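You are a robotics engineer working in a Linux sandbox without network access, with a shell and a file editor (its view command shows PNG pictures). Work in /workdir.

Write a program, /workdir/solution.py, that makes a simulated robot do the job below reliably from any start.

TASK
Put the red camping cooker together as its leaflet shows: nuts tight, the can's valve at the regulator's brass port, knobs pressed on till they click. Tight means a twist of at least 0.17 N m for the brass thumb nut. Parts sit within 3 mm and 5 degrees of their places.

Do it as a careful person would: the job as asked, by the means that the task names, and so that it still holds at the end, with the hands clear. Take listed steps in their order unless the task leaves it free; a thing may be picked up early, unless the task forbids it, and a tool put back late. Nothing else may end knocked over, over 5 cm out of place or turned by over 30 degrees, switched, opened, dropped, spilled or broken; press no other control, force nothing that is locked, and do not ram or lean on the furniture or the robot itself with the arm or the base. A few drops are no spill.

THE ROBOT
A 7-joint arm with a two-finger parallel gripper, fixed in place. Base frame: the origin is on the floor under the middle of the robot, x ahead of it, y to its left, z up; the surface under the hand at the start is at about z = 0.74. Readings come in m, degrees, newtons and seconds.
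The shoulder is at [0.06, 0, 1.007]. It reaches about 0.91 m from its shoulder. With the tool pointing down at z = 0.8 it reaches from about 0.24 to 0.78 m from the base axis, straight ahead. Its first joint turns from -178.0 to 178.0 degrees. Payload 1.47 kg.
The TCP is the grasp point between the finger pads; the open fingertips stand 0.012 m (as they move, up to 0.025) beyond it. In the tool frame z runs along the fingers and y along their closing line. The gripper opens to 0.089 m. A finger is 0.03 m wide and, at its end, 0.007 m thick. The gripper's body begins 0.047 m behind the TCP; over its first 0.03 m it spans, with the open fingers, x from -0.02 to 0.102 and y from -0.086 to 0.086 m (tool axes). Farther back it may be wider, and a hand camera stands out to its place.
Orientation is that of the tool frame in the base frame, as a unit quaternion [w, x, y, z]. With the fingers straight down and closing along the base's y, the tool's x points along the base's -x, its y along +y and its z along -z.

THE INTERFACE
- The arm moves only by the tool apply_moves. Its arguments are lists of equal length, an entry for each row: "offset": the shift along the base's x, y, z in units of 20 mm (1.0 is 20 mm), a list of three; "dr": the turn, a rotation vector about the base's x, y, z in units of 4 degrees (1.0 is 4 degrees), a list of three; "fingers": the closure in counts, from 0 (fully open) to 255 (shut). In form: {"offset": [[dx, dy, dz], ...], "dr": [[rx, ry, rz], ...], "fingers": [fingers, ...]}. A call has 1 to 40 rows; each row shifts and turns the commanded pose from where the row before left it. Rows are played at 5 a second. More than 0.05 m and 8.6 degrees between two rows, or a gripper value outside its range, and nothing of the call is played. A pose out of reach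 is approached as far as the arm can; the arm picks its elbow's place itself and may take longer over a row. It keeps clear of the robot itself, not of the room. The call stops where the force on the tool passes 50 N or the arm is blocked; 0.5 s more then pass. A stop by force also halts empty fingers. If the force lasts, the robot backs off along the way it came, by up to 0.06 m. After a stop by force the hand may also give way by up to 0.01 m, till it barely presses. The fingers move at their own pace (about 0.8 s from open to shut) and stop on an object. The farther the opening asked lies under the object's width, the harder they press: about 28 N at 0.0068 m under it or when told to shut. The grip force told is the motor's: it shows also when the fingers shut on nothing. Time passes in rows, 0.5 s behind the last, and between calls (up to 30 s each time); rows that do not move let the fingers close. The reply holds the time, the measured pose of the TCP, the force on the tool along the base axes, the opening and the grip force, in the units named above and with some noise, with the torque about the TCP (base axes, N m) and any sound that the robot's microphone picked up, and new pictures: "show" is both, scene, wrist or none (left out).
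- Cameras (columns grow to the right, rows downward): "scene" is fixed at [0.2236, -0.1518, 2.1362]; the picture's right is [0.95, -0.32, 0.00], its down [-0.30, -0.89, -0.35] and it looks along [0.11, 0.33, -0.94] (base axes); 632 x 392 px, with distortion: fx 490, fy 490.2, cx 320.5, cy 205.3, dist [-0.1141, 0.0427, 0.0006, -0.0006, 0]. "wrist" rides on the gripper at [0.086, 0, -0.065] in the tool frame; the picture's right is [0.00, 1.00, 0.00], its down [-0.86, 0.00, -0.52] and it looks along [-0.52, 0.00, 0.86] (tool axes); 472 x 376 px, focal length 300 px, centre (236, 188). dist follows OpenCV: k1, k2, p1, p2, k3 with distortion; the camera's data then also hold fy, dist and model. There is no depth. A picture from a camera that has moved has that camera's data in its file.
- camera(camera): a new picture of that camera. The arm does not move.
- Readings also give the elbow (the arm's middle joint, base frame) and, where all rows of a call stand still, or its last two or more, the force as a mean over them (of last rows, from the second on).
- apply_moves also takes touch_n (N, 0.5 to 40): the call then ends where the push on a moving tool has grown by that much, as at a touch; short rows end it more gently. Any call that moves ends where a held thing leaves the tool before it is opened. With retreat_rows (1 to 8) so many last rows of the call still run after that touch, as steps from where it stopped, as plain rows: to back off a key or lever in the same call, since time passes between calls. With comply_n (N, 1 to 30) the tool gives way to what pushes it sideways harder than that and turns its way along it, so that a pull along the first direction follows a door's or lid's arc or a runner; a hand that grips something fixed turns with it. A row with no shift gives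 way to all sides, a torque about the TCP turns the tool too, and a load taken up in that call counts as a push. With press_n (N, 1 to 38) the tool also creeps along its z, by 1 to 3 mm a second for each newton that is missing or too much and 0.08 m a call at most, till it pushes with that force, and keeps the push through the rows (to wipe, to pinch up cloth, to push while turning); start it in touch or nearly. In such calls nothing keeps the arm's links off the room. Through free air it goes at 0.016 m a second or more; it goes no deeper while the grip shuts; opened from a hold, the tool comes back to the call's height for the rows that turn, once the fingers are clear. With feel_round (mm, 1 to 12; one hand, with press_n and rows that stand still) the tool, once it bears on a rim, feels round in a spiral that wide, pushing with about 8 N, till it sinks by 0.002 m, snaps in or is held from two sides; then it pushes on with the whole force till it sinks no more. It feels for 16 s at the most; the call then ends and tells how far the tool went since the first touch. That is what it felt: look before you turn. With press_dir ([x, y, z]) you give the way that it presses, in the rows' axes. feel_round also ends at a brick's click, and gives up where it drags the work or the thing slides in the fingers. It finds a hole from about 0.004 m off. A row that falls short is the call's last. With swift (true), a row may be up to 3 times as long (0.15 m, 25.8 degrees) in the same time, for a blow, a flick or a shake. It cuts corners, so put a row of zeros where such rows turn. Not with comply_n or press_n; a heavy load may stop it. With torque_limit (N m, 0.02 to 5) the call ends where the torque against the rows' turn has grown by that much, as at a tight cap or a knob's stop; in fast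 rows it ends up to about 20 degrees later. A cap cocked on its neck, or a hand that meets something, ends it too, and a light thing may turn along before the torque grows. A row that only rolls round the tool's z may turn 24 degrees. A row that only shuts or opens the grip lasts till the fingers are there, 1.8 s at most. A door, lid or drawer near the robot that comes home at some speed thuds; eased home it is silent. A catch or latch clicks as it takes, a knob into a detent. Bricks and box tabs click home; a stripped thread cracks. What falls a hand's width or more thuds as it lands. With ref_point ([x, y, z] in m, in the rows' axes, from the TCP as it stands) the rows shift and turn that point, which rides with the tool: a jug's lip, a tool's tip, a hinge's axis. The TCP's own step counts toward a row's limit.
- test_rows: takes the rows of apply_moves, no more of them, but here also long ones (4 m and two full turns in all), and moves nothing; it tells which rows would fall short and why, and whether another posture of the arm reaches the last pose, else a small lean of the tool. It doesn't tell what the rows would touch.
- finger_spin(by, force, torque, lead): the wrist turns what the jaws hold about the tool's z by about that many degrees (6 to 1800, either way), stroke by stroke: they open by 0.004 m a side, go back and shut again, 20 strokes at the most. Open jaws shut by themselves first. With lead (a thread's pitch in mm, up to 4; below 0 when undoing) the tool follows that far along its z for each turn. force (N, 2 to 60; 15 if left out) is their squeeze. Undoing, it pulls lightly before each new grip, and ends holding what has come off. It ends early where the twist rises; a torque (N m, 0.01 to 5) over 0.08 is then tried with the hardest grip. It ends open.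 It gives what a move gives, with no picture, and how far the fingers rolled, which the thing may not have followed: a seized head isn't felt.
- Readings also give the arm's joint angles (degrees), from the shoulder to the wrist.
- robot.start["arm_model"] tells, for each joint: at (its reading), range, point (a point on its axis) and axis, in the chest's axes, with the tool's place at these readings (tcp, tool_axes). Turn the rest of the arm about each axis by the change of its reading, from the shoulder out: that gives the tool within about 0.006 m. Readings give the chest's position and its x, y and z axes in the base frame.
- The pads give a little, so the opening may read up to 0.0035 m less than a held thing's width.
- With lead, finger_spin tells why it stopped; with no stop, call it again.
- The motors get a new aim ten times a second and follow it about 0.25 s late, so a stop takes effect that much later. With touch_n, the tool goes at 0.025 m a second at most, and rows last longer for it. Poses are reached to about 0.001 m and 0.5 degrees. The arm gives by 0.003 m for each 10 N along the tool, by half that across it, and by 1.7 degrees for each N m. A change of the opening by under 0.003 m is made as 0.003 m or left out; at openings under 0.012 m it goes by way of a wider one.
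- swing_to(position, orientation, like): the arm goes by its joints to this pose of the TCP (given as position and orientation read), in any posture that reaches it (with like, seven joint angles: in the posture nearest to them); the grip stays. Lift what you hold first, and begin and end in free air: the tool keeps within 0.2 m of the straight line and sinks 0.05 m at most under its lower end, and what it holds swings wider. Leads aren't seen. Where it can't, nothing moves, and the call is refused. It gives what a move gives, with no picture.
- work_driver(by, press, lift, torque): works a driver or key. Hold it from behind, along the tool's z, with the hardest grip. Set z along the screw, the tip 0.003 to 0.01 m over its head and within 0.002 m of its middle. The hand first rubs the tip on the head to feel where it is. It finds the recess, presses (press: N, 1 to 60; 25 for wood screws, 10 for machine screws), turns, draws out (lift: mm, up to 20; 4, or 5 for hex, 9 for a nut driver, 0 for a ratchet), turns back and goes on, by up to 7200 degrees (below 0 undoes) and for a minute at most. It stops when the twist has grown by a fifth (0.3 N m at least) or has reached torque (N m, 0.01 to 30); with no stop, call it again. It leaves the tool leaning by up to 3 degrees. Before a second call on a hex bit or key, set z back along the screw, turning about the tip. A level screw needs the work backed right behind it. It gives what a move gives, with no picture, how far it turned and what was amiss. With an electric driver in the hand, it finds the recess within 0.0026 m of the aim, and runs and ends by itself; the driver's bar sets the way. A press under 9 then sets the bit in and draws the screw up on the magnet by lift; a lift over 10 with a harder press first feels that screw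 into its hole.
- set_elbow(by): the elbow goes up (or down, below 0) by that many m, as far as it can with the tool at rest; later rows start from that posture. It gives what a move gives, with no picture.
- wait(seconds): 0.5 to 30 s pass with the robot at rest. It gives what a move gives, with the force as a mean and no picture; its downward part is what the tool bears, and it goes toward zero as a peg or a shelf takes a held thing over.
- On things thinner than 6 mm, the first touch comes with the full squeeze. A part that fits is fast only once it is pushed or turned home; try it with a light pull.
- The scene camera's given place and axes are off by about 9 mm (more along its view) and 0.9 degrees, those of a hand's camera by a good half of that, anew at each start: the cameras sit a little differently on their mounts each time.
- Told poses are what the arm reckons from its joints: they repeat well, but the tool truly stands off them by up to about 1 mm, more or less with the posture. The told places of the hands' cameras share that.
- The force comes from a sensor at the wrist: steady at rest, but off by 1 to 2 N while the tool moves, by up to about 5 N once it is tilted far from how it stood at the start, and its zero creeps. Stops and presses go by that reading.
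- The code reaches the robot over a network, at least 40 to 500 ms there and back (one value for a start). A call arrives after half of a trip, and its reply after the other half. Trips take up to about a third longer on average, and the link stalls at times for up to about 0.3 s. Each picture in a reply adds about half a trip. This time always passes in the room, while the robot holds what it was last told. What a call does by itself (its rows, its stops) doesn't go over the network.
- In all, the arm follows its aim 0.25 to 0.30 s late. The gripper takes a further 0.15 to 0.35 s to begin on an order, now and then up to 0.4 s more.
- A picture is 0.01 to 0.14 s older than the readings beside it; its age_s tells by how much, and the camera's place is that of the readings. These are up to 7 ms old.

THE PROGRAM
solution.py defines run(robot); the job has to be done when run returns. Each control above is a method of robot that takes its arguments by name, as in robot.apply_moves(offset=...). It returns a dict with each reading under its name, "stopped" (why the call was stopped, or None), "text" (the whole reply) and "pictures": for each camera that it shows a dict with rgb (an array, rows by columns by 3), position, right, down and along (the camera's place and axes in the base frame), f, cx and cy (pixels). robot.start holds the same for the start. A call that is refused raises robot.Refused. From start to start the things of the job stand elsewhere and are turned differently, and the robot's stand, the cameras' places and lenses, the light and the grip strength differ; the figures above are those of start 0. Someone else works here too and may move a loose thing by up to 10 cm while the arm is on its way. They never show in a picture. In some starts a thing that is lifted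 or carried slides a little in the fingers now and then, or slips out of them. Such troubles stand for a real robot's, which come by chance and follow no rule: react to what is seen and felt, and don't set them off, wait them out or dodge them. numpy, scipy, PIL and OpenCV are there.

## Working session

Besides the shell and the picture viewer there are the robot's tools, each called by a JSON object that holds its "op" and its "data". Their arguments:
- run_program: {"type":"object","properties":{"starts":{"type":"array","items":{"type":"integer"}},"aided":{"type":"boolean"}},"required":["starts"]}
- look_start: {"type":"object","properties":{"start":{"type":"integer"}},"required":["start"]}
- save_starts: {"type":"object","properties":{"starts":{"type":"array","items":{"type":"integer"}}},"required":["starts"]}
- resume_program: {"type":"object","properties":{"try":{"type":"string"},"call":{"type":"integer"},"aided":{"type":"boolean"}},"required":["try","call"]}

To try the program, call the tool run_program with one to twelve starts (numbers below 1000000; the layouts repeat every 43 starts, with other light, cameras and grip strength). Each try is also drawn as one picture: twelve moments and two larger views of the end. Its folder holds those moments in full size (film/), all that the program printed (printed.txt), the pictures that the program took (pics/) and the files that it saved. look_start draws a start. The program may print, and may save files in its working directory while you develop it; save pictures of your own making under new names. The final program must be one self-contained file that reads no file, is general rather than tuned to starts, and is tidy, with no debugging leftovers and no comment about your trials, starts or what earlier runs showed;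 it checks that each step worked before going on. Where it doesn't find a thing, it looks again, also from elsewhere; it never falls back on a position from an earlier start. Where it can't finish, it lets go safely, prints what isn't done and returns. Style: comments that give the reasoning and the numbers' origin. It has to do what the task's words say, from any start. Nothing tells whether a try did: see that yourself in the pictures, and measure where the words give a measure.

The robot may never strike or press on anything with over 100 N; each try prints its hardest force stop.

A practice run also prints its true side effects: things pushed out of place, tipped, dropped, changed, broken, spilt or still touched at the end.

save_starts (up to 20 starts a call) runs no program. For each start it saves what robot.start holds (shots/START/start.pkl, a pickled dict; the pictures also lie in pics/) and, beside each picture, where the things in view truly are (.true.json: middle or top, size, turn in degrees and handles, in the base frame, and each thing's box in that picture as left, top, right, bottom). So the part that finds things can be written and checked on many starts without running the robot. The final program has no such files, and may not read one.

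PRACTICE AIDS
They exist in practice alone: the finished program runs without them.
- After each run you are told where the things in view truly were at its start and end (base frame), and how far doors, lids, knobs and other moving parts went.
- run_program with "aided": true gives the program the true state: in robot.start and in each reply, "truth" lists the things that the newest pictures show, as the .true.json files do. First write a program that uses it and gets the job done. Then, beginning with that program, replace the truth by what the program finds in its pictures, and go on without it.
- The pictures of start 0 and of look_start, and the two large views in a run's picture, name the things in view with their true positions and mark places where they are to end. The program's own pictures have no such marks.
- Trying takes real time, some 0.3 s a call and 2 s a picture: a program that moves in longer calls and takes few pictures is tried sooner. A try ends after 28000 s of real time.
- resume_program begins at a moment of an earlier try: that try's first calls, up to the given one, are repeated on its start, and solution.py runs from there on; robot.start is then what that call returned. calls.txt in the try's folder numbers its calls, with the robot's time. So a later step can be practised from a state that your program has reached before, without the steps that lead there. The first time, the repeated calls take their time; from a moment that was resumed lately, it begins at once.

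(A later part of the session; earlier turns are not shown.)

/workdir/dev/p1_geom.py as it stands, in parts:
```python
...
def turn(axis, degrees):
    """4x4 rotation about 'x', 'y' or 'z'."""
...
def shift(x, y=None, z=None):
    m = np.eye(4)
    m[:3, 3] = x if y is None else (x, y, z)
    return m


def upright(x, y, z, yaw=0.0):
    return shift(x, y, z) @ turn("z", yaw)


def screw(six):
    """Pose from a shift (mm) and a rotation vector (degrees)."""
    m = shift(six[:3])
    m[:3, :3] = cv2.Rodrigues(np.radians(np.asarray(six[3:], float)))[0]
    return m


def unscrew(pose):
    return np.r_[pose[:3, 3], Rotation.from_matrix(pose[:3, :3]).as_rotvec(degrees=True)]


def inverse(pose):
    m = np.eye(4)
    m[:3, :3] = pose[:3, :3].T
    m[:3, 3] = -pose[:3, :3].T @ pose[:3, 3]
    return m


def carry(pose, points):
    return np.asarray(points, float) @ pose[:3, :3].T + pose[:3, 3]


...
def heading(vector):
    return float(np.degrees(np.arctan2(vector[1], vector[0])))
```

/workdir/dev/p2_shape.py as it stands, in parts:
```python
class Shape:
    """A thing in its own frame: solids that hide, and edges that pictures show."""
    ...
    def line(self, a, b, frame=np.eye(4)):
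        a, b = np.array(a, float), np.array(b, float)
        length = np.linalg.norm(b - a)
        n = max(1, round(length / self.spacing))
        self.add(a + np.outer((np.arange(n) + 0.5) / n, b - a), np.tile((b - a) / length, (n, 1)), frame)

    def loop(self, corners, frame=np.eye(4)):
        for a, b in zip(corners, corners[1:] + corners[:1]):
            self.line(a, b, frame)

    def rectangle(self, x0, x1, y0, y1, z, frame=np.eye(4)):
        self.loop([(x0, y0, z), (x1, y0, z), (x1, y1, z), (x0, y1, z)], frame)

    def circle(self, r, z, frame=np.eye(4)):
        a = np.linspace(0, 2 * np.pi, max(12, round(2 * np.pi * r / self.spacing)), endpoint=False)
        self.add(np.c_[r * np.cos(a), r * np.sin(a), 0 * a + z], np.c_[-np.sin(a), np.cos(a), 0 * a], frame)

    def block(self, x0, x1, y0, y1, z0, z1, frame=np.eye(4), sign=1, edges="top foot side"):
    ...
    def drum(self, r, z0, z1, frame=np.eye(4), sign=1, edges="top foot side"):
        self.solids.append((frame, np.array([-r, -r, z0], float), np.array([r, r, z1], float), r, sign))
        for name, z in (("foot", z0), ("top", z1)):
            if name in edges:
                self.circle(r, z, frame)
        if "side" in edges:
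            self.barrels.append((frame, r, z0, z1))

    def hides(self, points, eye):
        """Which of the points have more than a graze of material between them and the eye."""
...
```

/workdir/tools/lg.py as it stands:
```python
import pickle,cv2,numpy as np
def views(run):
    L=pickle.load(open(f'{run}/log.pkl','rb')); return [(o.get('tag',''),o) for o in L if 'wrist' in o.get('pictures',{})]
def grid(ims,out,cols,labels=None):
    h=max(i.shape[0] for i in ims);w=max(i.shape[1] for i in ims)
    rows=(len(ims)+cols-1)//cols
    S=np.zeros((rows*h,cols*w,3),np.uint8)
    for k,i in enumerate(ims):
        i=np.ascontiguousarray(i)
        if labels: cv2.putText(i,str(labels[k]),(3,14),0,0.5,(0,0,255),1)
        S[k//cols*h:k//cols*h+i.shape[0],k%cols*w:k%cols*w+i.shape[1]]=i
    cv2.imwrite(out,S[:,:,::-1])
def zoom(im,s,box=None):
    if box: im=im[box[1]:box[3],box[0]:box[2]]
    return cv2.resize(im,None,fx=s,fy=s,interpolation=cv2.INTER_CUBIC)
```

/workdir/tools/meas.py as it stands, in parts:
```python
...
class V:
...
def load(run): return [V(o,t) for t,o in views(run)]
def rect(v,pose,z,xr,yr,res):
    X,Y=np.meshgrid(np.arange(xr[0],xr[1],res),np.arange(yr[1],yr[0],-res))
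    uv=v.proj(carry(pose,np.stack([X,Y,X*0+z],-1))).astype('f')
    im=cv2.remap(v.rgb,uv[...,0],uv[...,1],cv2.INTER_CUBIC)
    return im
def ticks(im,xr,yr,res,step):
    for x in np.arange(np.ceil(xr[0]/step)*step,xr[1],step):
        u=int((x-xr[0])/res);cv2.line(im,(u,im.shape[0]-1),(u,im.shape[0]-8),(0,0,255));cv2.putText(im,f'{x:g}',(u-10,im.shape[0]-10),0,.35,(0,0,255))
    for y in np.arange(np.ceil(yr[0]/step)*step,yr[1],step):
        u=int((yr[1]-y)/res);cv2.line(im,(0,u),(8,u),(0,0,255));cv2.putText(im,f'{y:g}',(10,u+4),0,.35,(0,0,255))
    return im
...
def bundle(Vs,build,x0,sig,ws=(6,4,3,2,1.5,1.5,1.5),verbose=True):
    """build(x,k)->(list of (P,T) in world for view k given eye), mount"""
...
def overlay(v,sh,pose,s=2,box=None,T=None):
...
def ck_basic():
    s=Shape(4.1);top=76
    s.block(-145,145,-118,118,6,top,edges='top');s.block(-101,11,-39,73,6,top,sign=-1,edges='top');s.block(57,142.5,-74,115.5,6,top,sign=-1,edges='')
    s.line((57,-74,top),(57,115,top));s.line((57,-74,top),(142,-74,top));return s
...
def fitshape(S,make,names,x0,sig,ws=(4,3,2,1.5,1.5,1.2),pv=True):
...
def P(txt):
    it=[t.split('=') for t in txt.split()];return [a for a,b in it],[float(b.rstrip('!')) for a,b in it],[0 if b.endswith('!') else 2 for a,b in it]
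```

View /workdir/v/a.png

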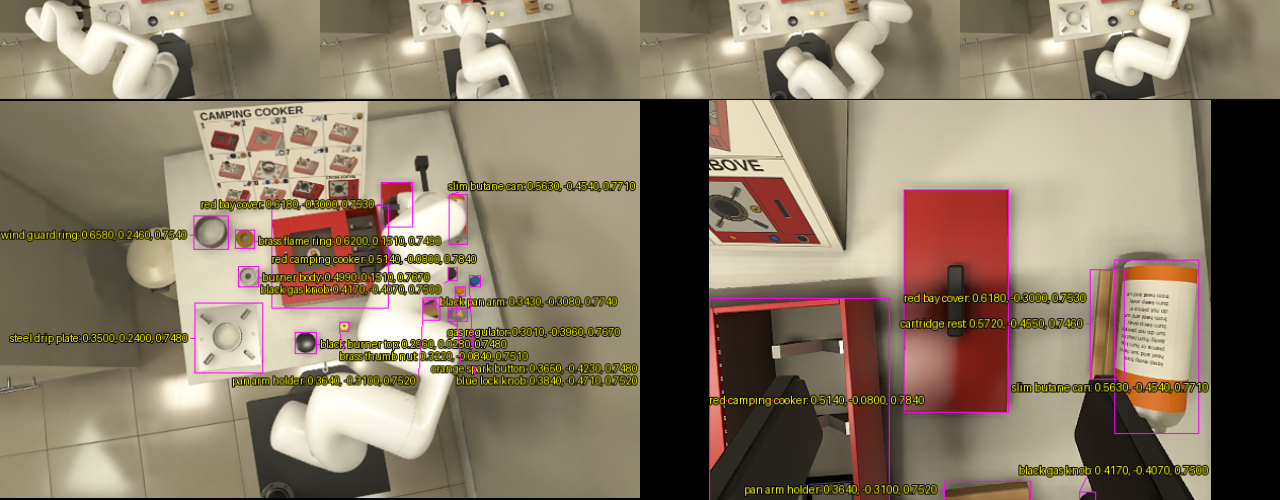

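View /workdir/v/b.png

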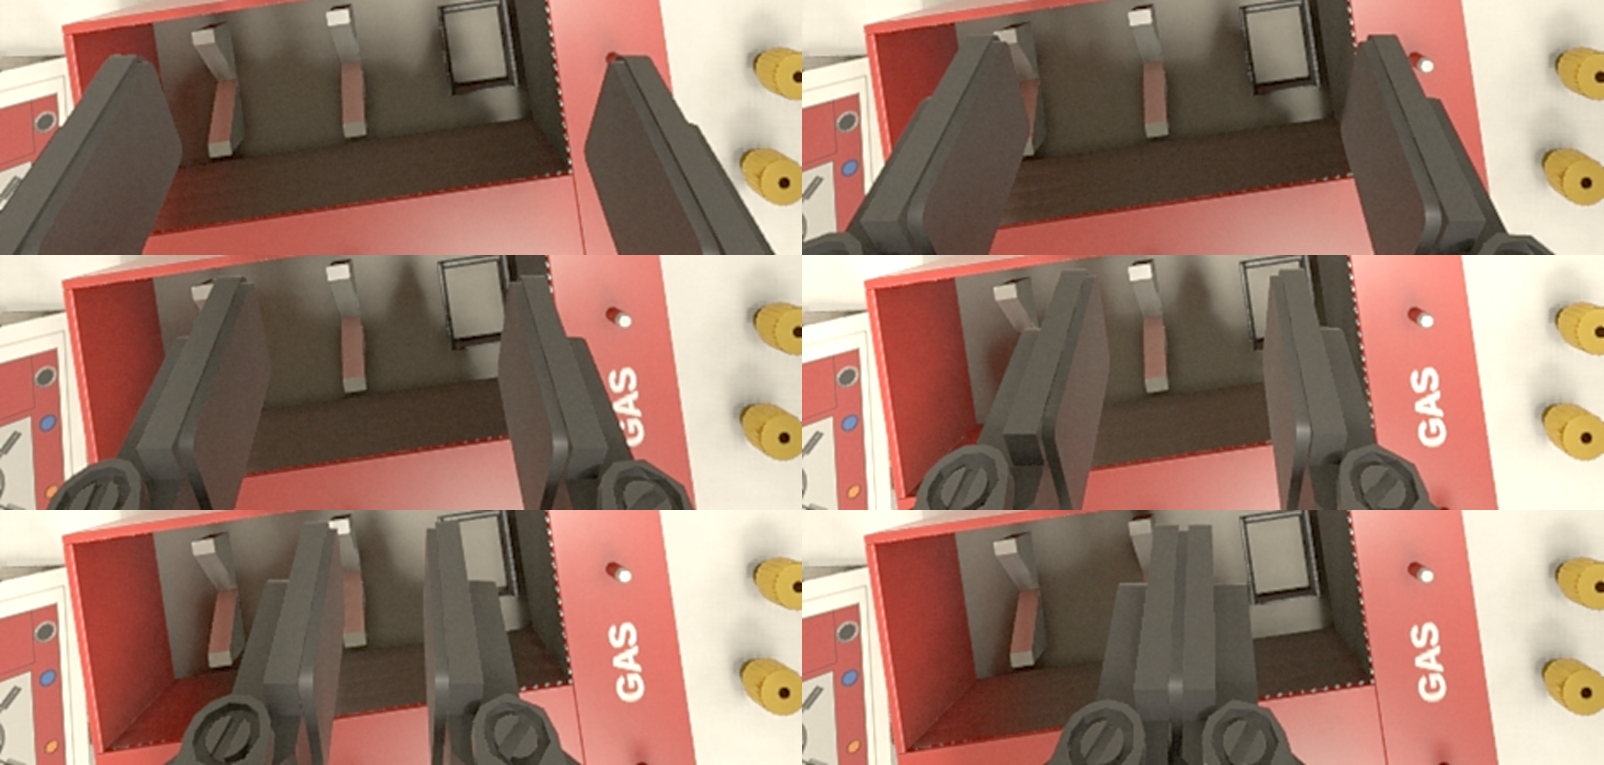

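```bash
cd /workdir; cat > /tmp/m5.py <<'E'
exec(open('tools/meas.py').read())
Vs=load('runs/007_start45')[1:]
M=screw([4.54,-1.49,3.37,-.25,-.09,.12])
def tool(o):
    q=o['orientation'];T=shift(np.array(o['position'])*1000);T[:3,:3]=Rotation.from_quat([q[1],q[2],q[3],q[0]]).as_matrix();return T
All=load('runs/008_start45');N=np.array([inverse(tool(v.o))@v.told for v in All]);print(np.round(N.mean(0),4),np.round(N.std(0),3))
N=N.mean(0);N[:3,:3]=Rotation.from_matrix(N[:3,:3]).as_matrix()
def tip(g): return -30.04+np.sqrt(3025-(g/2-8.94)**2)
ims=[]
for v in Vs: v.T=N@M
for i in (9,1,3):
    v=Vs[i];g=v.o['finger_gap']*1000;v.rgb=np.clip(v.rgb.astype('f')**.6*11,0,255).astype('u1')
    for sg in (1,-1):
        ims.append(ticks(rect(v,shift(0,sg*g/2,tip(g))@turn('x',90),0,(-25,25),(-45,10),.15),(-25,25),(-45,10),.15,5))
for i in (8,3):
    v=Vs[i];g=v.o['finger_gap']*1000
    if i==8: v.rgb=np.clip(v.rgb.astype('f')**.6*11,0,255).astype('u1')
    F=np.array([[0,0,1,0],[1,0,0,0],[0,1,0,0],[0,0,0,1.]])
    ims.append(ticks(rect(v,shift(0,0,tip(g))@F,16,(-35,35),(-50,10),.18),(-35,35),(-50,10),.18,5))
grid(ims,'v/a.png',4)
E
python3 /tmp/m5.py
```

```text
[[ 9.00000e-04 -8.56100e-01 -5.16900e-01  8.62172e+01]
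 [ 1.00000e+00  6.00000e-04  8.00000e-04  2.21000e-01]
 [-4.00000e-04 -5.16900e-01  8.56100e-01 -6.48937e+01]
 [ 0.00000e+00  0.00000e+00  0.00000e+00  1.00000e+00]] [[0.001 0.001 0.001 0.589]
 [0.    0.001 0.001 0.487]
 [0.001 0.001 0.001 0.203]
 [0.    0.    0.    0.   ]]
```

View /workdir/v/a.png

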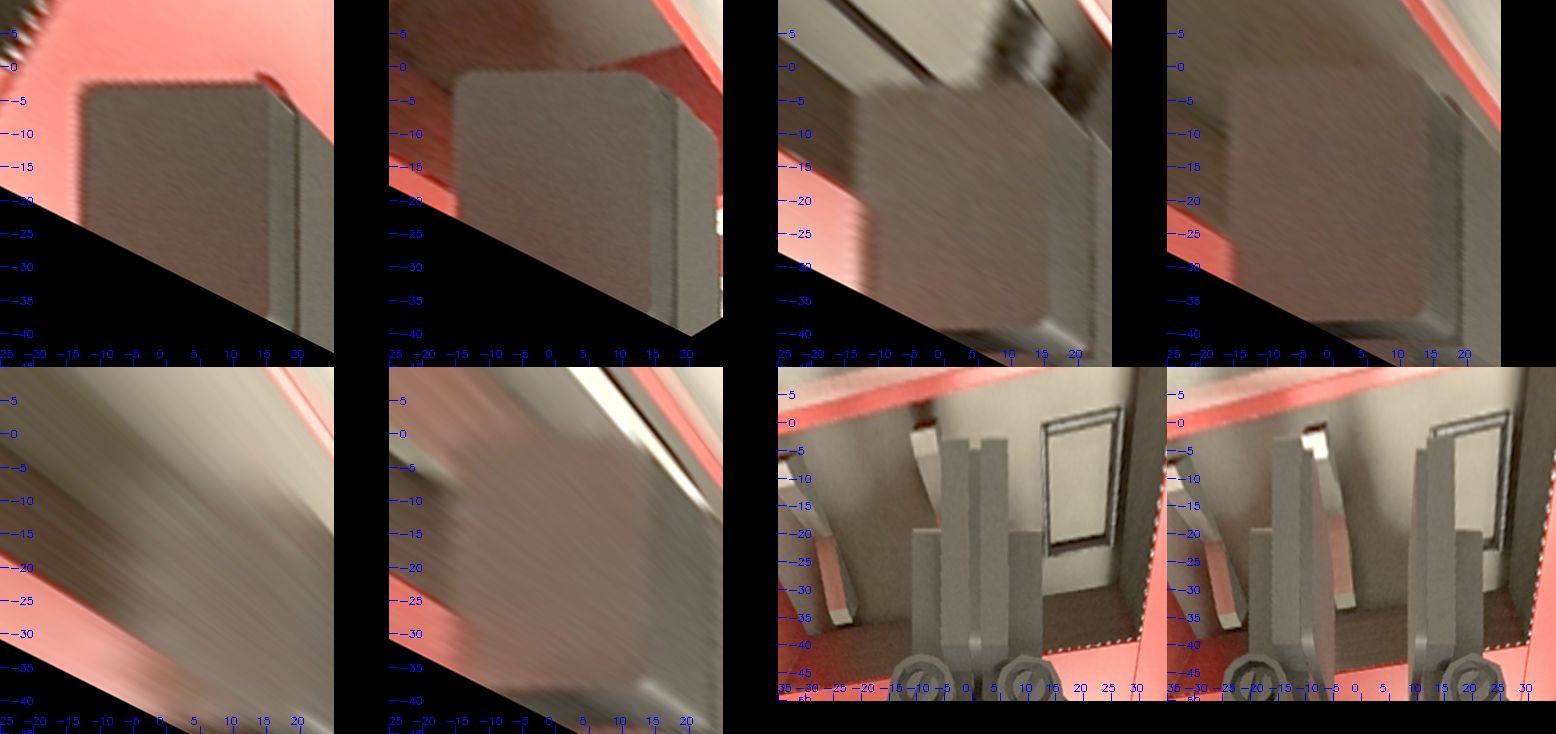

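```bash
cd /workdir; cat > /tmp/m6.py <<'E'
exec(open('tools/meas.py').read())
def tool(o):
    q=o['orientation'];T=shift(np.array(o['position'])*1000);T[:3,:3]=Rotation.from_quat([q[1],q[2],q[3],q[0]]).as_matrix();return T
N0=np.array([[0,-.8562,-.5167,86.2],[1,0,0,0],[0,-.5167,.8562,-65],[0,0,0,1]])
All=load('runs/008_start45')
np.set_printoptions(suppress=True,linewidth=150)
for v in All[:24]+All[44:50]+load('runs/007_start45')[1:5]:
    Tc=v.told@inverse(N0);Tt=tool(v.o)
    print(np.round(Tt[:3,3]),round(heading(Tt[:3,0])),np.round(Tc[:3,3]-Tt[:3,3],1),np.round(unscrew(Tc@inverse(Tt))[3:],2),np.round((inverse(Tt)@Tc)[:3,3],1))
E
python3 /tmp/m6.py
```

```text
[ 280. -342. 1104.] 180 [ 0.2 -0.7  0.2] [-0.06 -0.1   0.08] [-0.2 -0.7 -0.2]
[ 475.  -80. 1040.] 0 [ 0.7 -1.1  0.1] [ 0.02 -0.07  0.03] [0.7 1.1 0.3]
[ 514. -119. 1040.] 90 [ 0.3 -0.4  0.2] [-0.06  0.    0.17] [-0.3  0.3 -0.4]
[ 514.  -41. 1040.] -90 [ 0.2 -0.9  0.3] [-0.1  -0.07  0.1 ] [ 0.9 -0.2  0.2]
[ 514.  -11. 1002.] 90 [ 0.4 -0.7  0.3] [-0.15 -0.06  0.1 ] [-0.7  0.4 -0.3]
[ 583.  -80. 1002.] 0 [ 0.3 -0.9 -0.1] [-0.06  0.02  0.07] [0.3 0.9 0.1]
[ 514. -149. 1002.] -90 [ 0.3 -0.6 -0. ] [-0.01 -0.11  0.02] [ 0.6 -0.3  0. ]
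[ 454.  -45. 1002.] 150 [ 0.2 -0.6 -0.1] [ 0.04 -0.04  0.05] [-0.5 -0.4  0.1]
[ 477. -102.  959.] -150 [ 0.3 -0.5  0. ] [ 0.03 -0.14  0.04] [ 0.  -0.6 -0. ]
[389.  -8. 955.] 150 [ 0.3 -0.8  0.1] [-0.03 -0.06  0.02] [-0.7 -0.5  0.2]
[530.   4. 900.] -90 [ 0.3 -0.8  0.1] [ 0.02 -0.01  0.13] [ 0.7 -0.3  0.4]
[530. -47. 908.] -90 [ 0.1 -1.  -0.1] [-0.01 -0.07  0.03] [ 1.  -0.1  0.1]
[542. -35. 907.] 0 [ 0.5 -0.8 -0.4] [-0.01 -0.03  0.07] [0.5 0.8 0.4]
[520. -28. 908.] 140 [ 0.5 -0.7  0.2] [ 0.04 -0.03  0.07] [-0.9 -0.2 -0.2]
[ 490. -180.  909.] 0 [ 0.5 -0.9  0.2] [-0.08 -0.03  0.06] [0.5 0.9 0.1]
[ 528. -180.  918.] 0 [ 0.6 -0.6 -0.2] [-0.01 -0.07 -0.04] [0.5 0.6 0.3]
[ 530. -191.  917.] 90 [ 0.4 -0.4 -0.2] [-0.06 -0.16  0.01] [-0.4  0.4  0.1]
[ 530. -169.  917.] -90 [ 0.3 -1.  -0. ] [ 0.08 -0.08  0.05] [ 0.9 -0.3  0.3]
[ 380. -140.  874.] 0 [ 0.6 -1.   0.3] [ 0.04 -0.02  0.09] [0.7 1.  0.1]
[ 420. -124.  894.] 90 [ 0.5 -0.9  0.2] [-0.01 -0.09  0.05] [-0.9  0.5 -0. ]
[ 399. -119.  890.] 135 [ 0.4 -0.7  0.2] [-0.03 -0.15  0.09] [-0.8 -0.2  0.1]
[420.  16. 894.] 90 [ 0.2 -0.7  0.4] [-0.11 -0.09  0.08] [-0.8  0.2 -0.3]
[459. 151. 835.] 0 [ 0.5 -0.8  0. ] [-0.06 -0.1   0.11] [0.5 0.8 0.2]
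[499. 166. 853.] 90 [ 0.3 -0.8  0.2] [-0.09 -0.07  0.1 ] [-0.8  0.3 -0.1]
[ 324. -307.  865.] 0 [ 0.4 -0.8 -0.1] [-0.06 -0.11  0.12] [0.3 0.8 0.3]
[ 376. -307.  872.] 0 [ 0.4 -0.7 -0. ] [-0.06 -0.05  0.04] [0.4 0.7 0. ]
[ 364. -319.  873.] -90 [ 0.4 -0.8 -0. ] [ 0.01 -0.12  0.08] [ 0.8 -0.4  0. ]
[ 456. -306.  850.] 0 [ 0.2 -1.1 -0.3] [-0.04 -0.02  0.05] [0.3 1.1 0.2]
[ 263. -381.  830.] -21 [ 0.5 -0.8  0.1] [ 0.01 -0.05  0.03] [0.7 0.6 0.3]
[ 322. -404.  848.] -21 [ 0.1 -0.8  0.1] [-0.02 -0.05  0.01] [ 0.4  0.7 -0.2]
[ 500. -200.  920.] -100 [ 0.1 -0.9 -0. ] [-0.    0.03  0.05] [ 0.7 -0.2  0.5]
[ 500. -200.  920.] -100 [ 0.1 -0.9 -0. ] [-0.    0.03  0.05] [ 0.7 -0.2  0.5]
[ 500. -200.  920.] -100 [ 0.1 -0.9 -0. ] [-0.    0.03  0.05] [ 0.7 -0.2  0.5]
[ 500. -200.  920.] -100 [ 0.1 -0.9 -0. ] [-0.    0.03  0.05] [ 0.7 -0.2  0.5]
```

```bash
cd /workdir; cat > /tmp/m7.py <<'E'
exec(open('tools/meas.py').read())
def tool(o):
    q=o['orientation'];T=shift(np.array(o['position'])*1000);T[:3,:3]=Rotation.from_quat([q[1],q[2],q[3],q[0]]).as_matrix();return T
N0=np.array([[0,-.8562,-.5167,86.],[1,0,0,0],[0,-.5167,.8562,-65],[0,0,0,1]]);N0[:3,:3]=Rotation.from_matrix(N0[:3,:3]).as_matrix()
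np.set_printoptions(suppress=True,linewidth=150)
ck=ck_basic()
for mode in range(3):
    S=load('runs/008_start45')[1:22]
    for v in S:
        if mode==1: v.told=tool(v.o)@N0
        if mode==2:
            T=v.told@inverse(N0);T[:3,3]=tool(v.o)[:3,3];v.told=T@N0
    def build(x): return ck,upright(x[6],x[7],740+x[9],x[8])@screw([0,0,0,x[10],x[11],0]),lambda v,k:v.told@screw(x[:6])
    x=bundle(S,build,[4.5,-1.5,3.4,-.25,-.1,.1,514.5,-80.5,-91.6,0,0,0],[5,5,5,1,1,1,3,3,1,2,.3,.3],ws=(4,3,2,2,1.5,1.5));print(np.round(x,2))
    D=[]
    for v in S:
        _,pose,cam=build(x);T0=cam(v,0);D.append(bundle([v],lambda y:(ck,pose,lambda v,k:shift(y)@T0),[0]*3,[1,1,1],ws=(3,2,1.5,1.5),verbose=False))
    print('per view shifts',np.round(np.std(D,0),2))
E
python3 /tmp/m7.py
```

```text
rms [0.21 0.21 0.22 0.24 0.27 0.23 0.24 0.23 0.29 0.29 0.27 0.35 0.27 0.43 0.27 0.45 0.32 0.27 0.3  0.31 0.39]
[  4.46  -1.37   2.72  -0.24  -0.07   0.1  514.88 -80.9  -91.58   0.19   0.04  -0.09]
per view shifts [0.17 0.17 0.28]
rms [0.25 0.28 0.31 0.41 0.32 0.28 0.26 0.34 0.29 0.31 0.3  0.32 0.27 0.39 0.26 0.4  0.28 0.33 0.3  0.3  0.23]
[  4.49  -1.7    3.06  -0.23  -0.06   0.17 514.3  -80.11 -91.69  -0.25  -0.04  -0.05]
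per view shifts [0.18 0.22 0.25]
rms [0.22 0.23 0.24 0.29 0.26 0.25 0.21 0.25 0.31 0.3  0.27 0.31 0.23 0.42 0.24 0.34 0.3  0.26 0.25 0.31 0.32]
[  4.43  -1.79   3.01  -0.23  -0.05   0.18 514.54 -80.15 -91.65  -0.24   0.03  -0.08]
per view shifts [0.13 0.14 0.26]
```

```bash
cd /workdir
cat > dev/p0_head.py <<'E'
"""Assemble the red camping cooker in the order of its leaflet.

Lengths are in mm and angles in degrees; metres appear only where the robot is spoken to.
Poses are 4x4 matrices.  The dimensions of the things were measured on calibrated close-up
pictures; where the things stand is found anew from the cameras each time.
"""
import itertools
from dataclasses import dataclass, field

import cv2
import numpy as np
from scipy.spatial.transform import Rotation
E
sed -i '1,3d' dev/p1_geom.py
sed -i 's#^exec(open(.dev/p1_geom.py.).read())#exec(open("dev/p0_head.py").read()+open("dev/p1_geom.py").read())#' tools/meas.py
cat >> dev/p1_geom.py <<'E'


def lean_of(pose):
    """Angle between the pose's z axis and the vertical, whichever way up."""
    return float(np.degrees(np.arccos(min(1.0, abs(pose[2, 2])))))


def raised(pose, by):
    return shift(0, 0, by) @ pose


def span(reach, step):
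    """Values from -reach to reach, step apart, with 0 among them."""
    n = int(reach / step)
    return np.arange(-n, n + 1) * float(step)
E
cat >> dev/p2_shape.py <<'E'

    @cached_property
    def skin(self):
        """Points all over the surface, 5 mm apart, to keep the hand away from."""
        faces = [self.points]
        for frame, low, high, r, sign in self.solids:
            axes = [np.linspace(a, b, int((b - a) / 5) + 2) for a, b in zip(low, high)]
            p = np.stack(np.meshgrid(*axes, indexing="ij"), -1).reshape(-1, 3)
            p = p[((p == low) | (p == high)).any(1)]
            if r is not None:
                p[:, :2] *= np.minimum(1, r / (np.hypot(p[:, 0], p[:, 1]) + 1e-9))[:, None]
            if sign > 0:
                faces.append(carry(frame, p))
        points = np.vstack(faces)
        for frame, low, high, r, sign in self.solids:
            if sign < 0:
                p = carry(inverse(frame), points)
                hollow = ((p > low + (0.1, 0.1, -0.1)) & (p < high - (0.1, 0.1, -0.1))).all(1)
                points = points[~(hollow & (r is None or np.hypot(p[:, 0], p[:, 1]) < r - 0.1))]
        return points
E
sed -i 's/^from dataclasses import dataclass, field/from dataclasses import dataclass, field\nfrom functools import cached_property/' dev/p0_head.py
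cat > dev/p3_parts.py <<'E'


# ---------------------------------------------------------------- the things
# Each frame lies in the middle of the thing's underside, z up.  The cooker's x runs to the
# right and its y to the rear as seen from the knobs.

DECK = 76.0                             # top of the cooker's body
JET = (-45.0, 17.0)
STUD_TOP, STUD_X = 89.0, 73.0           # the studs stand either side of the jet
STEM_TOP, STEM_Y = 86.0, -96.0
STEM_X = {"orange spark button": -100.0, "blue lock knob": 20.0, "black gas knob": 100.0}
BAY_X, BAY_FLOOR = 99.5, 9.0
POCKET_Y = -51.0
PLATE = 3.0                             # thickness of the drip plate
SOCKET_R, SOCKET_TOP = 80.0, 17.0
DIAGONALS = (45, 135, 225, 315)
PORT_Y, PORT_Z = 17.0, 34.0             # the face of the regulator's brass port
CAN_R, CAN_HALF = 25.2, 68.5
ALONG_Y = turn("x", -90)                # lays a drum's axis along y


def cooker_shape():
    s = Shape(3.0)
    s.block(-145, 145, -118, 118, 4, DECK, edges="top")
    s.block(-101, 11, -39, 73, BAY_FLOOR, DECK, sign=-1, edges="top")
    # The bay's outer walls are so thin that their inner edges would be confused with the outer.
    s.block(57, 142, -74, 115, BAY_FLOOR, DECK, sign=-1, edges="")
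    s.line((57, -74, DECK), (57, 115, DECK))
    s.line((57, -74, DECK), (142, -74, DECK))
    s.spacing = 1.5
    s.drum(18, BAY_FLOOR, 30, shift(*JET, 0), edges="top")
    s.drum(7.8, 30, 48, shift(*JET, 0), edges="side")
    for x in (-STUD_X, STUD_X):
        s.drum(2.9, DECK, STUD_TOP, shift(JET[0] + x, JET[1], 0), edges="side")
    for x in STEM_X.values():
        s.drum(2.9, DECK, STEM_TOP, shift(x, STEM_Y, 0), edges="side")
    for x, y in itertools.product((-27.5, 27.5), (15, 80)):     # the tips of the can's cradles
        s.block(-3.5, 3.5, -5, 5, BAY_FLOOR, 34.5, shift(BAY_X + x, y, 0), edges="top")
    return s


def burner_shape():
    s = Shape()
    s.drum(16, 0, 41.5, edges="foot side")
    s.drum(27, 41.5, 54.3)
    s.drum(20.5, 47.3, 54.3, sign=-1, edges="foot")
    s.circle(21.6, 54.3)
    s.drum(8.3, 0, 47.3, sign=-1)
    return s


def plate_shape():
    s = Shape(2.5)
    s.block(-88, 88, -88, 88, 0, PLATE, edges="top")
    s.drum(42, PLATE, 15.2, edges="top foot")
    s.drum(39, 0, 15.2, sign=-1, edges="top")
    for x in (-STUD_X, STUD_X):
        s.drum(4.1, 0, PLATE, shift(x, 0, 0), sign=-1, edges="top")
    for angle in DIAGONALS:
        s.block(SOCKET_R - 16.5, SOCKET_R + 16.5, -6.4, 6.4, PLATE, SOCKET_TOP, turn("z", angle))
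    return s


def nut_shape():
    s = Shape(1.2)
    s.drum(7.6, 0, 9.3, edges="foot side")
    s.drum(12.2, 9.3, 22)
    s.drum(3, 0, 22, sign=-1)
    return s


def flame_ring_shape():
    s = Shape()
    s.drum(19.5, 0, 7.2, edges="")
    s.drum(26, 7.2, 19.2)
    s.drum(12, 0, 19.2, sign=-1, edges="foot")
    s.circle(13, 19.2)
    return s


def burner_top_shape():
    s = Shape()
    s.drum(11.5, 0, 7, edges="")
    s.drum(28, 7, 15)
    return s


def guard_shape():
    s = Shape(3.0)
    s.drum(46, 0, 28)
    s.drum(43, 0, 28, sign=-1)
    return s


def pan_arm_shape():
    """The frame is under the foot; the nose points along -x."""
    s = Shape(1.2)
    s.block(-12, 12, -2, 2, 0, 40, edges="")
    s.block(-43, 8, -2, 2, 37, 44, edges="")
    s.block(-27, -12, -2, 2, 33.5, 37, edges="")
    profile = [(-12, 0), (12, 0), (12, 40), (8, 44), (-43, 44), (-43, 37), (-12, 30)]
    for y in (-2, 2):
        s.loop([(x, y, z) for x, z in profile])
    for x, z in profile[:-1]:
        s.line((x, -2, z), (x, 2, z))
    return s


def regulator_shape():
    s = Shape(1.5)
    s.block(-18, 18, -13, 13, 0, 54)
    s.drum(11, 13, PORT_Y, shift(0, 0, PORT_Z) @ ALONG_Y, edges="top side")
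    s.loop([(-9, -8, 54), (9, -8, 54), (0, 9.5, 54)])           # the arrow points to the port
    return s


def can_shape():
    """The can lies along y with its valve at -y, as it does in the cooker."""
    s = Shape(2.5)
    axis = shift(0, 0, CAN_R) @ ALONG_Y
    s.drum(CAN_R, -41.5, 64.4, axis)
    for y in (-18, 54):                                         # borders of the label
        s.circle(CAN_R, y, axis)
    s.drum(14, -61.5, -41.5, axis, edges="foot")
    s.drum(3.5, -CAN_HALF, -61.5, axis, edges="")
    return s


def cover_shape():
    s = Shape(3.0)
    s.block(-41, 41, -93, 93, 0, 8, edges="")                   # the lip that enters the bay
    s.block(-45, 45, -97, 97, 8, 10.2, edges="top")
    s.spacing = 1.5
    s.block(-6, 6, -29, 29, 10.2, 26)
    return s


def knob_shape(r, height):
    s = Shape(1.2)
    s.drum(r, 0, height - 2)                                    # the top 2 mm are bevelled
    s.drum(r - 2, height - 2, height, edges="")
    return s


ROUND = [turn("z", a) for a in range(0, 360, 15)]
HALF_TURN = [np.eye(4), turn("z", 180)]
ROLLED = [shift(0, 0, CAN_R) @ turn("y", a) @ shift(0, 0, -CAN_R) for a in (0, 12, -12, 24, -24, 36, -36)]


@dataclass(eq=False)
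class Kind:
    name: str
    shape: Shape
    width: float = 0.0          # the opening while it is held
    tips: tuple = (0, 0, 0)     # the point between the fingertips while it is held
    jaws: tuple = (0, 180)      # headings of the tool's x at which the jaws fit it
    alike: list = field(default_factory=lambda: [np.eye(4)])    # turns that leave it the same
    stand: float = 0.0          # height of its underside over the table while it waits
    play: float = 8.0           # room beside each finger on the way down to it
    entry: float = 0.0          # how far it slides into its place


COOKER = Kind("red camping cooker", cooker_shape())
BURNER = Kind("burner body", burner_shape(), 54, (0, 0, 36), (0,), ROUND, entry=20)
DRIP_PLATE = Kind("steel drip plate", plate_shape(), 84, (0, 0, 4.5), range(0, 360, 15), HALF_TURN, entry=13)
NUT = Kind("brass thumb nut", nut_shape(), 24.4, (0, 0, 7), (0,), ROUND, entry=10)
FLAME_RING = Kind("brass flame ring", flame_ring_shape(), 52, (0, 0, 8.5), (0,), ROUND, entry=7)
BURNER_TOP = Kind("black burner top", burner_top_shape(), 56, (0, 0, 3), (0,), ROUND, entry=7)
# The guard is wider than the jaws open, so it is taken by its wall; the flat inner finger
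# bridges the wall's curve by 2.7 mm.
GUARD = Kind("wind guard ring", guard_shape(), 5.7, (0, 43.1, 14), (0, 180), ROUND, entry=12)
PAN_ARM = Kind("black pan arm", pan_arm_shape(), 4, (-5, 0, 20), stand=12, entry=14)
REGULATOR = Kind("gas regulator", regulator_shape(), 36, (0, 0, 34), (90, 270), entry=9)
CAN = Kind("slim butane can", can_shape(), 2 * CAN_R, (0, 6, CAN_R - 7), (90, 270), ROLLED, stand=6, entry=12)
COVER = Kind("red bay cover", cover_shape(), 12, (0, 0, 12), (90, 270), HALF_TURN, entry=8)
ORANGE = Kind("orange spark button", knob_shape(11, 17), 22, (0, 0, 3), (0,), ROUND, entry=10)
BLUE = Kind("blue lock knob", knob_shape(13.2, 24), 26.4, (0, 0, 4), (0,), ROUND, entry=10)
BLACK = Kind("black gas knob", knob_shape(16.7, 20), 33.4, (0, 0, 3), (0,), ROUND, entry=10)
KNOBS = (ORANGE, BLUE, BLACK)
E
cat > dev/p4_vision.py <<'E'


# ---------------------------------------------------------------- seeing

def sample(image, uv):
    uv = uv.astype(np.float32)
    return cv2.remap(image, uv[..., 0], uv[..., 1], cv2.INTER_LINEAR)


def edge_field(image):
    """Per pixel (cos, sin) of twice the edge normal's angle: length 1 on an edge, 0 off it.

    Doubling the angle makes light-on-dark and dark-on-light the same, which matters because
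    the metal parts are now darker, now brighter than the table.
    """
    gx, gy = cv2.Sobel(image, -1, 1, 0, scale=1 / 8), cv2.Sobel(image, -1, 0, 1, scale=1 / 8)
    xx, yy, xy = (gx * gx).sum(2), (gy * gy).sum(2), (gx * gy).sum(2)
    floor = 12.0 + 6.0 * np.median(xx + yy)                     # well above the picture's grain
    return np.dstack([xx - yy, 2 * xy]) / (xx + yy + floor)[..., None]


class View:
    """A pinhole picture, the pose of its camera, and the fingers that stand in it."""

    def __init__(self, picture, pose, tool=None, gap=None):
        rgb = picture["rgb"]
        self.f, self.centre = picture["f"], np.array([picture["cx"], picture["cy"]])
        if "dist" in picture:
            lens = np.array([[self.f, 0, picture["cx"]], [0, picture["fy"], picture["cy"]], [0, 0, 1]])
            plain = lens.copy()
            plain[1, 1] = self.f
            rgb = cv2.undistort(rgb, lens, np.asarray(picture["dist"], float), None, plain)
        self.image = cv2.GaussianBlur(rgb.astype(np.float32), (0, 0), 0.7)
        self.field = edge_field(self.image)
        self.pose, self.tool, self.gap = pose, tool, gap

    def project(self, points):
        p = carry(inverse(self.pose), points)
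        return self.centre + self.f * p[..., :2] / np.maximum(p[..., 2:], 1.0)

    def shows(self, points, blockers=()):
        """Which points lie in the picture, hidden neither by the fingers nor by the blockers."""
        uv = self.project(points)
        seen = ((uv > 3) & (uv < np.array(self.image.shape[1::-1]) - 4)).all(1)
        fingers = [] if self.tool is None else [(finger_shape(round(self.gap)), self.tool)]
        for shape, pose in list(blockers) + fingers:
            back = inverse(pose)
            seen[seen] = ~shape.hides(carry(back, points[seen]), carry(back, self.pose[:3, 3]))
        return seen

    def edges(self, shape, pose, blockers=()):
        """The shape's edges that this view should show, in the shape's frame."""
        points, tangents = shape.edges(carry(inverse(pose), self.pose[:3, 3]))
        seen = self.shows(carry(pose, points), blockers)
        return points[seen], tangents[seen]

    def normals(self, points, tangents):
        """Pixels of edge points (base frame) and the edges' unit normals in the picture."""
        uv = self.project(points)
        along = self.project(points + 0.2 * tangents) - uv
        along /= np.linalg.norm(along, axis=-1, keepdims=True) + 1e-9
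        return uv, along[..., ::-1] * (-1, 1)

    def match(self, points, tangents, pose, reach):
        """Look up to reach pixels to either side of each edge point for the picture's own edge.

        Gives its offset, its weight, the point in camera axes, and how the predicted offset
        grows as that point moves.
        """
        world = carry(pose, points)
        uv, normal = self.normals(world, tangents @ pose[:3, :3].T)
        steps = span(reach + 1, 0.5)
        profile = sample(self.image, uv[:, None] + normal[:, None] * steps[:, None])
        slope = np.linalg.norm(profile[:, 2:] - profile[:, :-2], axis=2)
        before, peak, after, steps = slope[:, :-2], slope[:, 1:-1], slope[:, 2:], steps[2:-2]
        merit = np.sqrt(peak) * ((peak >= before) & (peak > after)) * np.exp(-(steps / reach) ** 2)
        best = np.arange(len(uv)), merit.argmax(1)
        bend = np.minimum(before[best] - 2 * peak[best] + after[best], -1e-6)
        offset = steps[best[1]] + np.clip(0.25 * (before[best] - after[best]) / bend, -0.25, 0.25)
        weight = (merit[best] > 0) * peak[best] ** 2 / (peak[best] ** 2 + 60)
        p = carry(inverse(self.pose), world)
        gain = np.c_[normal, -(normal * p[:, :2]).sum(1) / p[:, 2]] * self.f / p[:, 2:]
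        return offset, weight, p, gain


def sweep(views, shape, poses, blockers=()):
    """Mean agreement (-1 to 1) of the pictures' edges with the shape at each of the poses.

    The poses lie close together, so the edges in sight are those of the middle one.
    """
    poses = np.asarray(poses)
    total, count = np.zeros(len(poses)), 1
    for view in views:
        points, tangents = view.edges(shape, poses[len(poses) // 2], blockers)
        skip = len(points) // 250 + 1
        points, tangents = points[::skip], tangents[::skip]
        if len(points) == 0:
            continue
        for start in range(0, len(poses), 1000):
            some = poses[start:start + 1000]
            turns = some[:, :3, :3].transpose(0, 2, 1)
            uv, n = view.normals(points @ turns + some[:, None, :3, 3], tangents @ turns)
            seen = sample(view.field, uv)
            agree = seen[..., 0] * (n[..., 0] ** 2 - n[..., 1] ** 2) + seen[..., 1] * 2 * n[..., 0] * n[..., 1]
            total[start:start + 1000] += agree.sum(1)
        count += len(points)
    return total / count


def nearby(pose, reach, step, yaws=(0,)):
    """Poses on a level grid round the given one, which comes in the middle of the list."""
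    return np.array([shift(x, y, 0) @ shift(pose[:3, 3]) @ turn("z", a) @ shift(-pose[:3, 3]) @ pose
                     for a in yaws for x in span(reach, step) for y in span(reach, step)])


def twist_rows(points, gain):
    """Rows of a Jacobian for a small shift (mm) and turn (degrees) of the points' frame."""
    return np.c_[gain, np.radians(np.cross(points, gain))]


def fit(views, shape, pose, spread, blockers=(), frame=None, reaches=(3, 2, 1.5, 1.5)):
    """Move the pose until the shape's edges lie on those in the views (robust Gauss-Newton).

    spread is how far it may be off in each of the six freedoms of frame, which by default has
    the base's axes and lies at the thing.  Also gives the share of its edges that were found.
    """
    frame = shift(pose[:3, 3]) if frame is None else frame
    stiffness = np.diag(1 / np.maximum(spread, 1e-4) ** 2)
    edges = [(view, *view.edges(shape, pose, blockers)) for view in views]
    edges = [e for e in edges if len(e[1])]
    change, fitted, found = np.zeros(6), pose, [0.0]
    for reach in reaches if edges else ():
        normal, pull, found = stiffness.copy(), -stiffness @ change, []
        for view, points, tangents in edges:
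            offset, weight, _, gain = view.match(points, tangents, fitted, reach)
            found.extend((weight > 0.25) & (np.abs(offset) < 0.9))
            weight = weight / (1 + (3 * offset / reach) ** 2)
            rows = twist_rows(carry(inverse(frame) @ fitted, points), gain @ view.pose[:3, :3].T @ frame[:3, :3])
            normal += rows.T @ (rows * weight[:, None])
            pull += rows.T @ (weight * offset)
        change = change + np.linalg.solve(normal, pull)
        fitted = frame @ screw(change) @ inverse(frame) @ pose
    return fitted, float(np.mean(found))


def calibrate(views, mount, pose, reaches):
    """Fit the hand camera's mount and the cooker's pose together to views from several sides.

    Turning the hand turns the mount's error with it while the cooker stays, which tells the two
    apart.  The spreads are the stated error of the mount, and a cooker flat on the table.
    """
    stiffness = np.diag(1 / np.array([6, 6, 6, 0.7, 0.7, 0.7, 20, 20, 3, 1e-4, 1e-4, 5]) ** 2)
    change, start = np.zeros(12), (mount, pose)
    for reach in reaches:
        normal, pull = stiffness.copy(), -stiffness @ change
        for view in views:
            view.pose = view.tool @ mount
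            points, tangents = view.edges(COOKER.shape, pose)
            if len(points):
                offset, weight, p, gain = view.match(points, tangents, pose, reach)
                weight = weight / (1 + (3 * offset / reach) ** 2)
                rows = np.c_[-twist_rows(p, gain), twist_rows(points, gain @ view.pose[:3, :3].T @ pose[:3, :3])]
                normal += rows.T @ (rows * weight[:, None])
                pull += rows.T @ (weight * offset)
        change += np.linalg.solve(normal, pull)
        mount, pose = start[0] @ screw(change[:6]), start[1] @ screw(change[6:])
    for view in views:
        view.pose = view.tool @ mount
    return mount, pose
E
cat > /tmp/m8.py <<'E'
exec(open('tools/meas.py').read())
V5=load('runs/008_start45');M=screw([4.54,-1.49,3.37,-.25,-.09,.12])
for v in V5: v.T=v.told@M
Vs=load('runs/007_start45')
import glob,json
class W(V):
    def __init__(s,f):
        p=json.load(open(f[:-4]+'.json'));p['rgb']=cv2.imread(f)[:,:,::-1].copy();V.__init__(s,{'pictures':{'wrist':p}});s.T=s.told@M
L=[W(f) for f in sorted(glob.glob('runs/005_start45/pics/*wrist.png'))[1:]]
def mk(p):
    s=Shape(4.37);F=turn('x',90-p['lean']);s.rectangle(-p['w'],p['w'],p['b'],p['h'],0,F);return s,upright(p['x'],p['y'],740,p['yaw'])
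s,pose=fitshape(L+V5[1:9],mk,*P('x=705 y=-13 yaw=-98 lean=21 w=208 b=0! h=320')[:2],[20,20,5,5,20,0,20],ws=(25,20,15,10,8,6,4,3,2),pv=False)
grid([overlay(L[0],s,pose,1.5),overlay(V5[4],s,pose,1.5)],'v/a.png',2)
E
python3 /tmp/m8.py
```

```text
rms [0.67 0.62 0.6  0.49 0.53 0.55 0.63 0.44 0.52 0.67 0.98 0.53 0.49 0.53
 0.48 0.5  0.8  0.54]
{'x': 706.62, 'y': -9.09, 'yaw': -96.22, 'lean': 20.34, 'w': 201.61, 'b': 0.0, 'h': 315.61}
```

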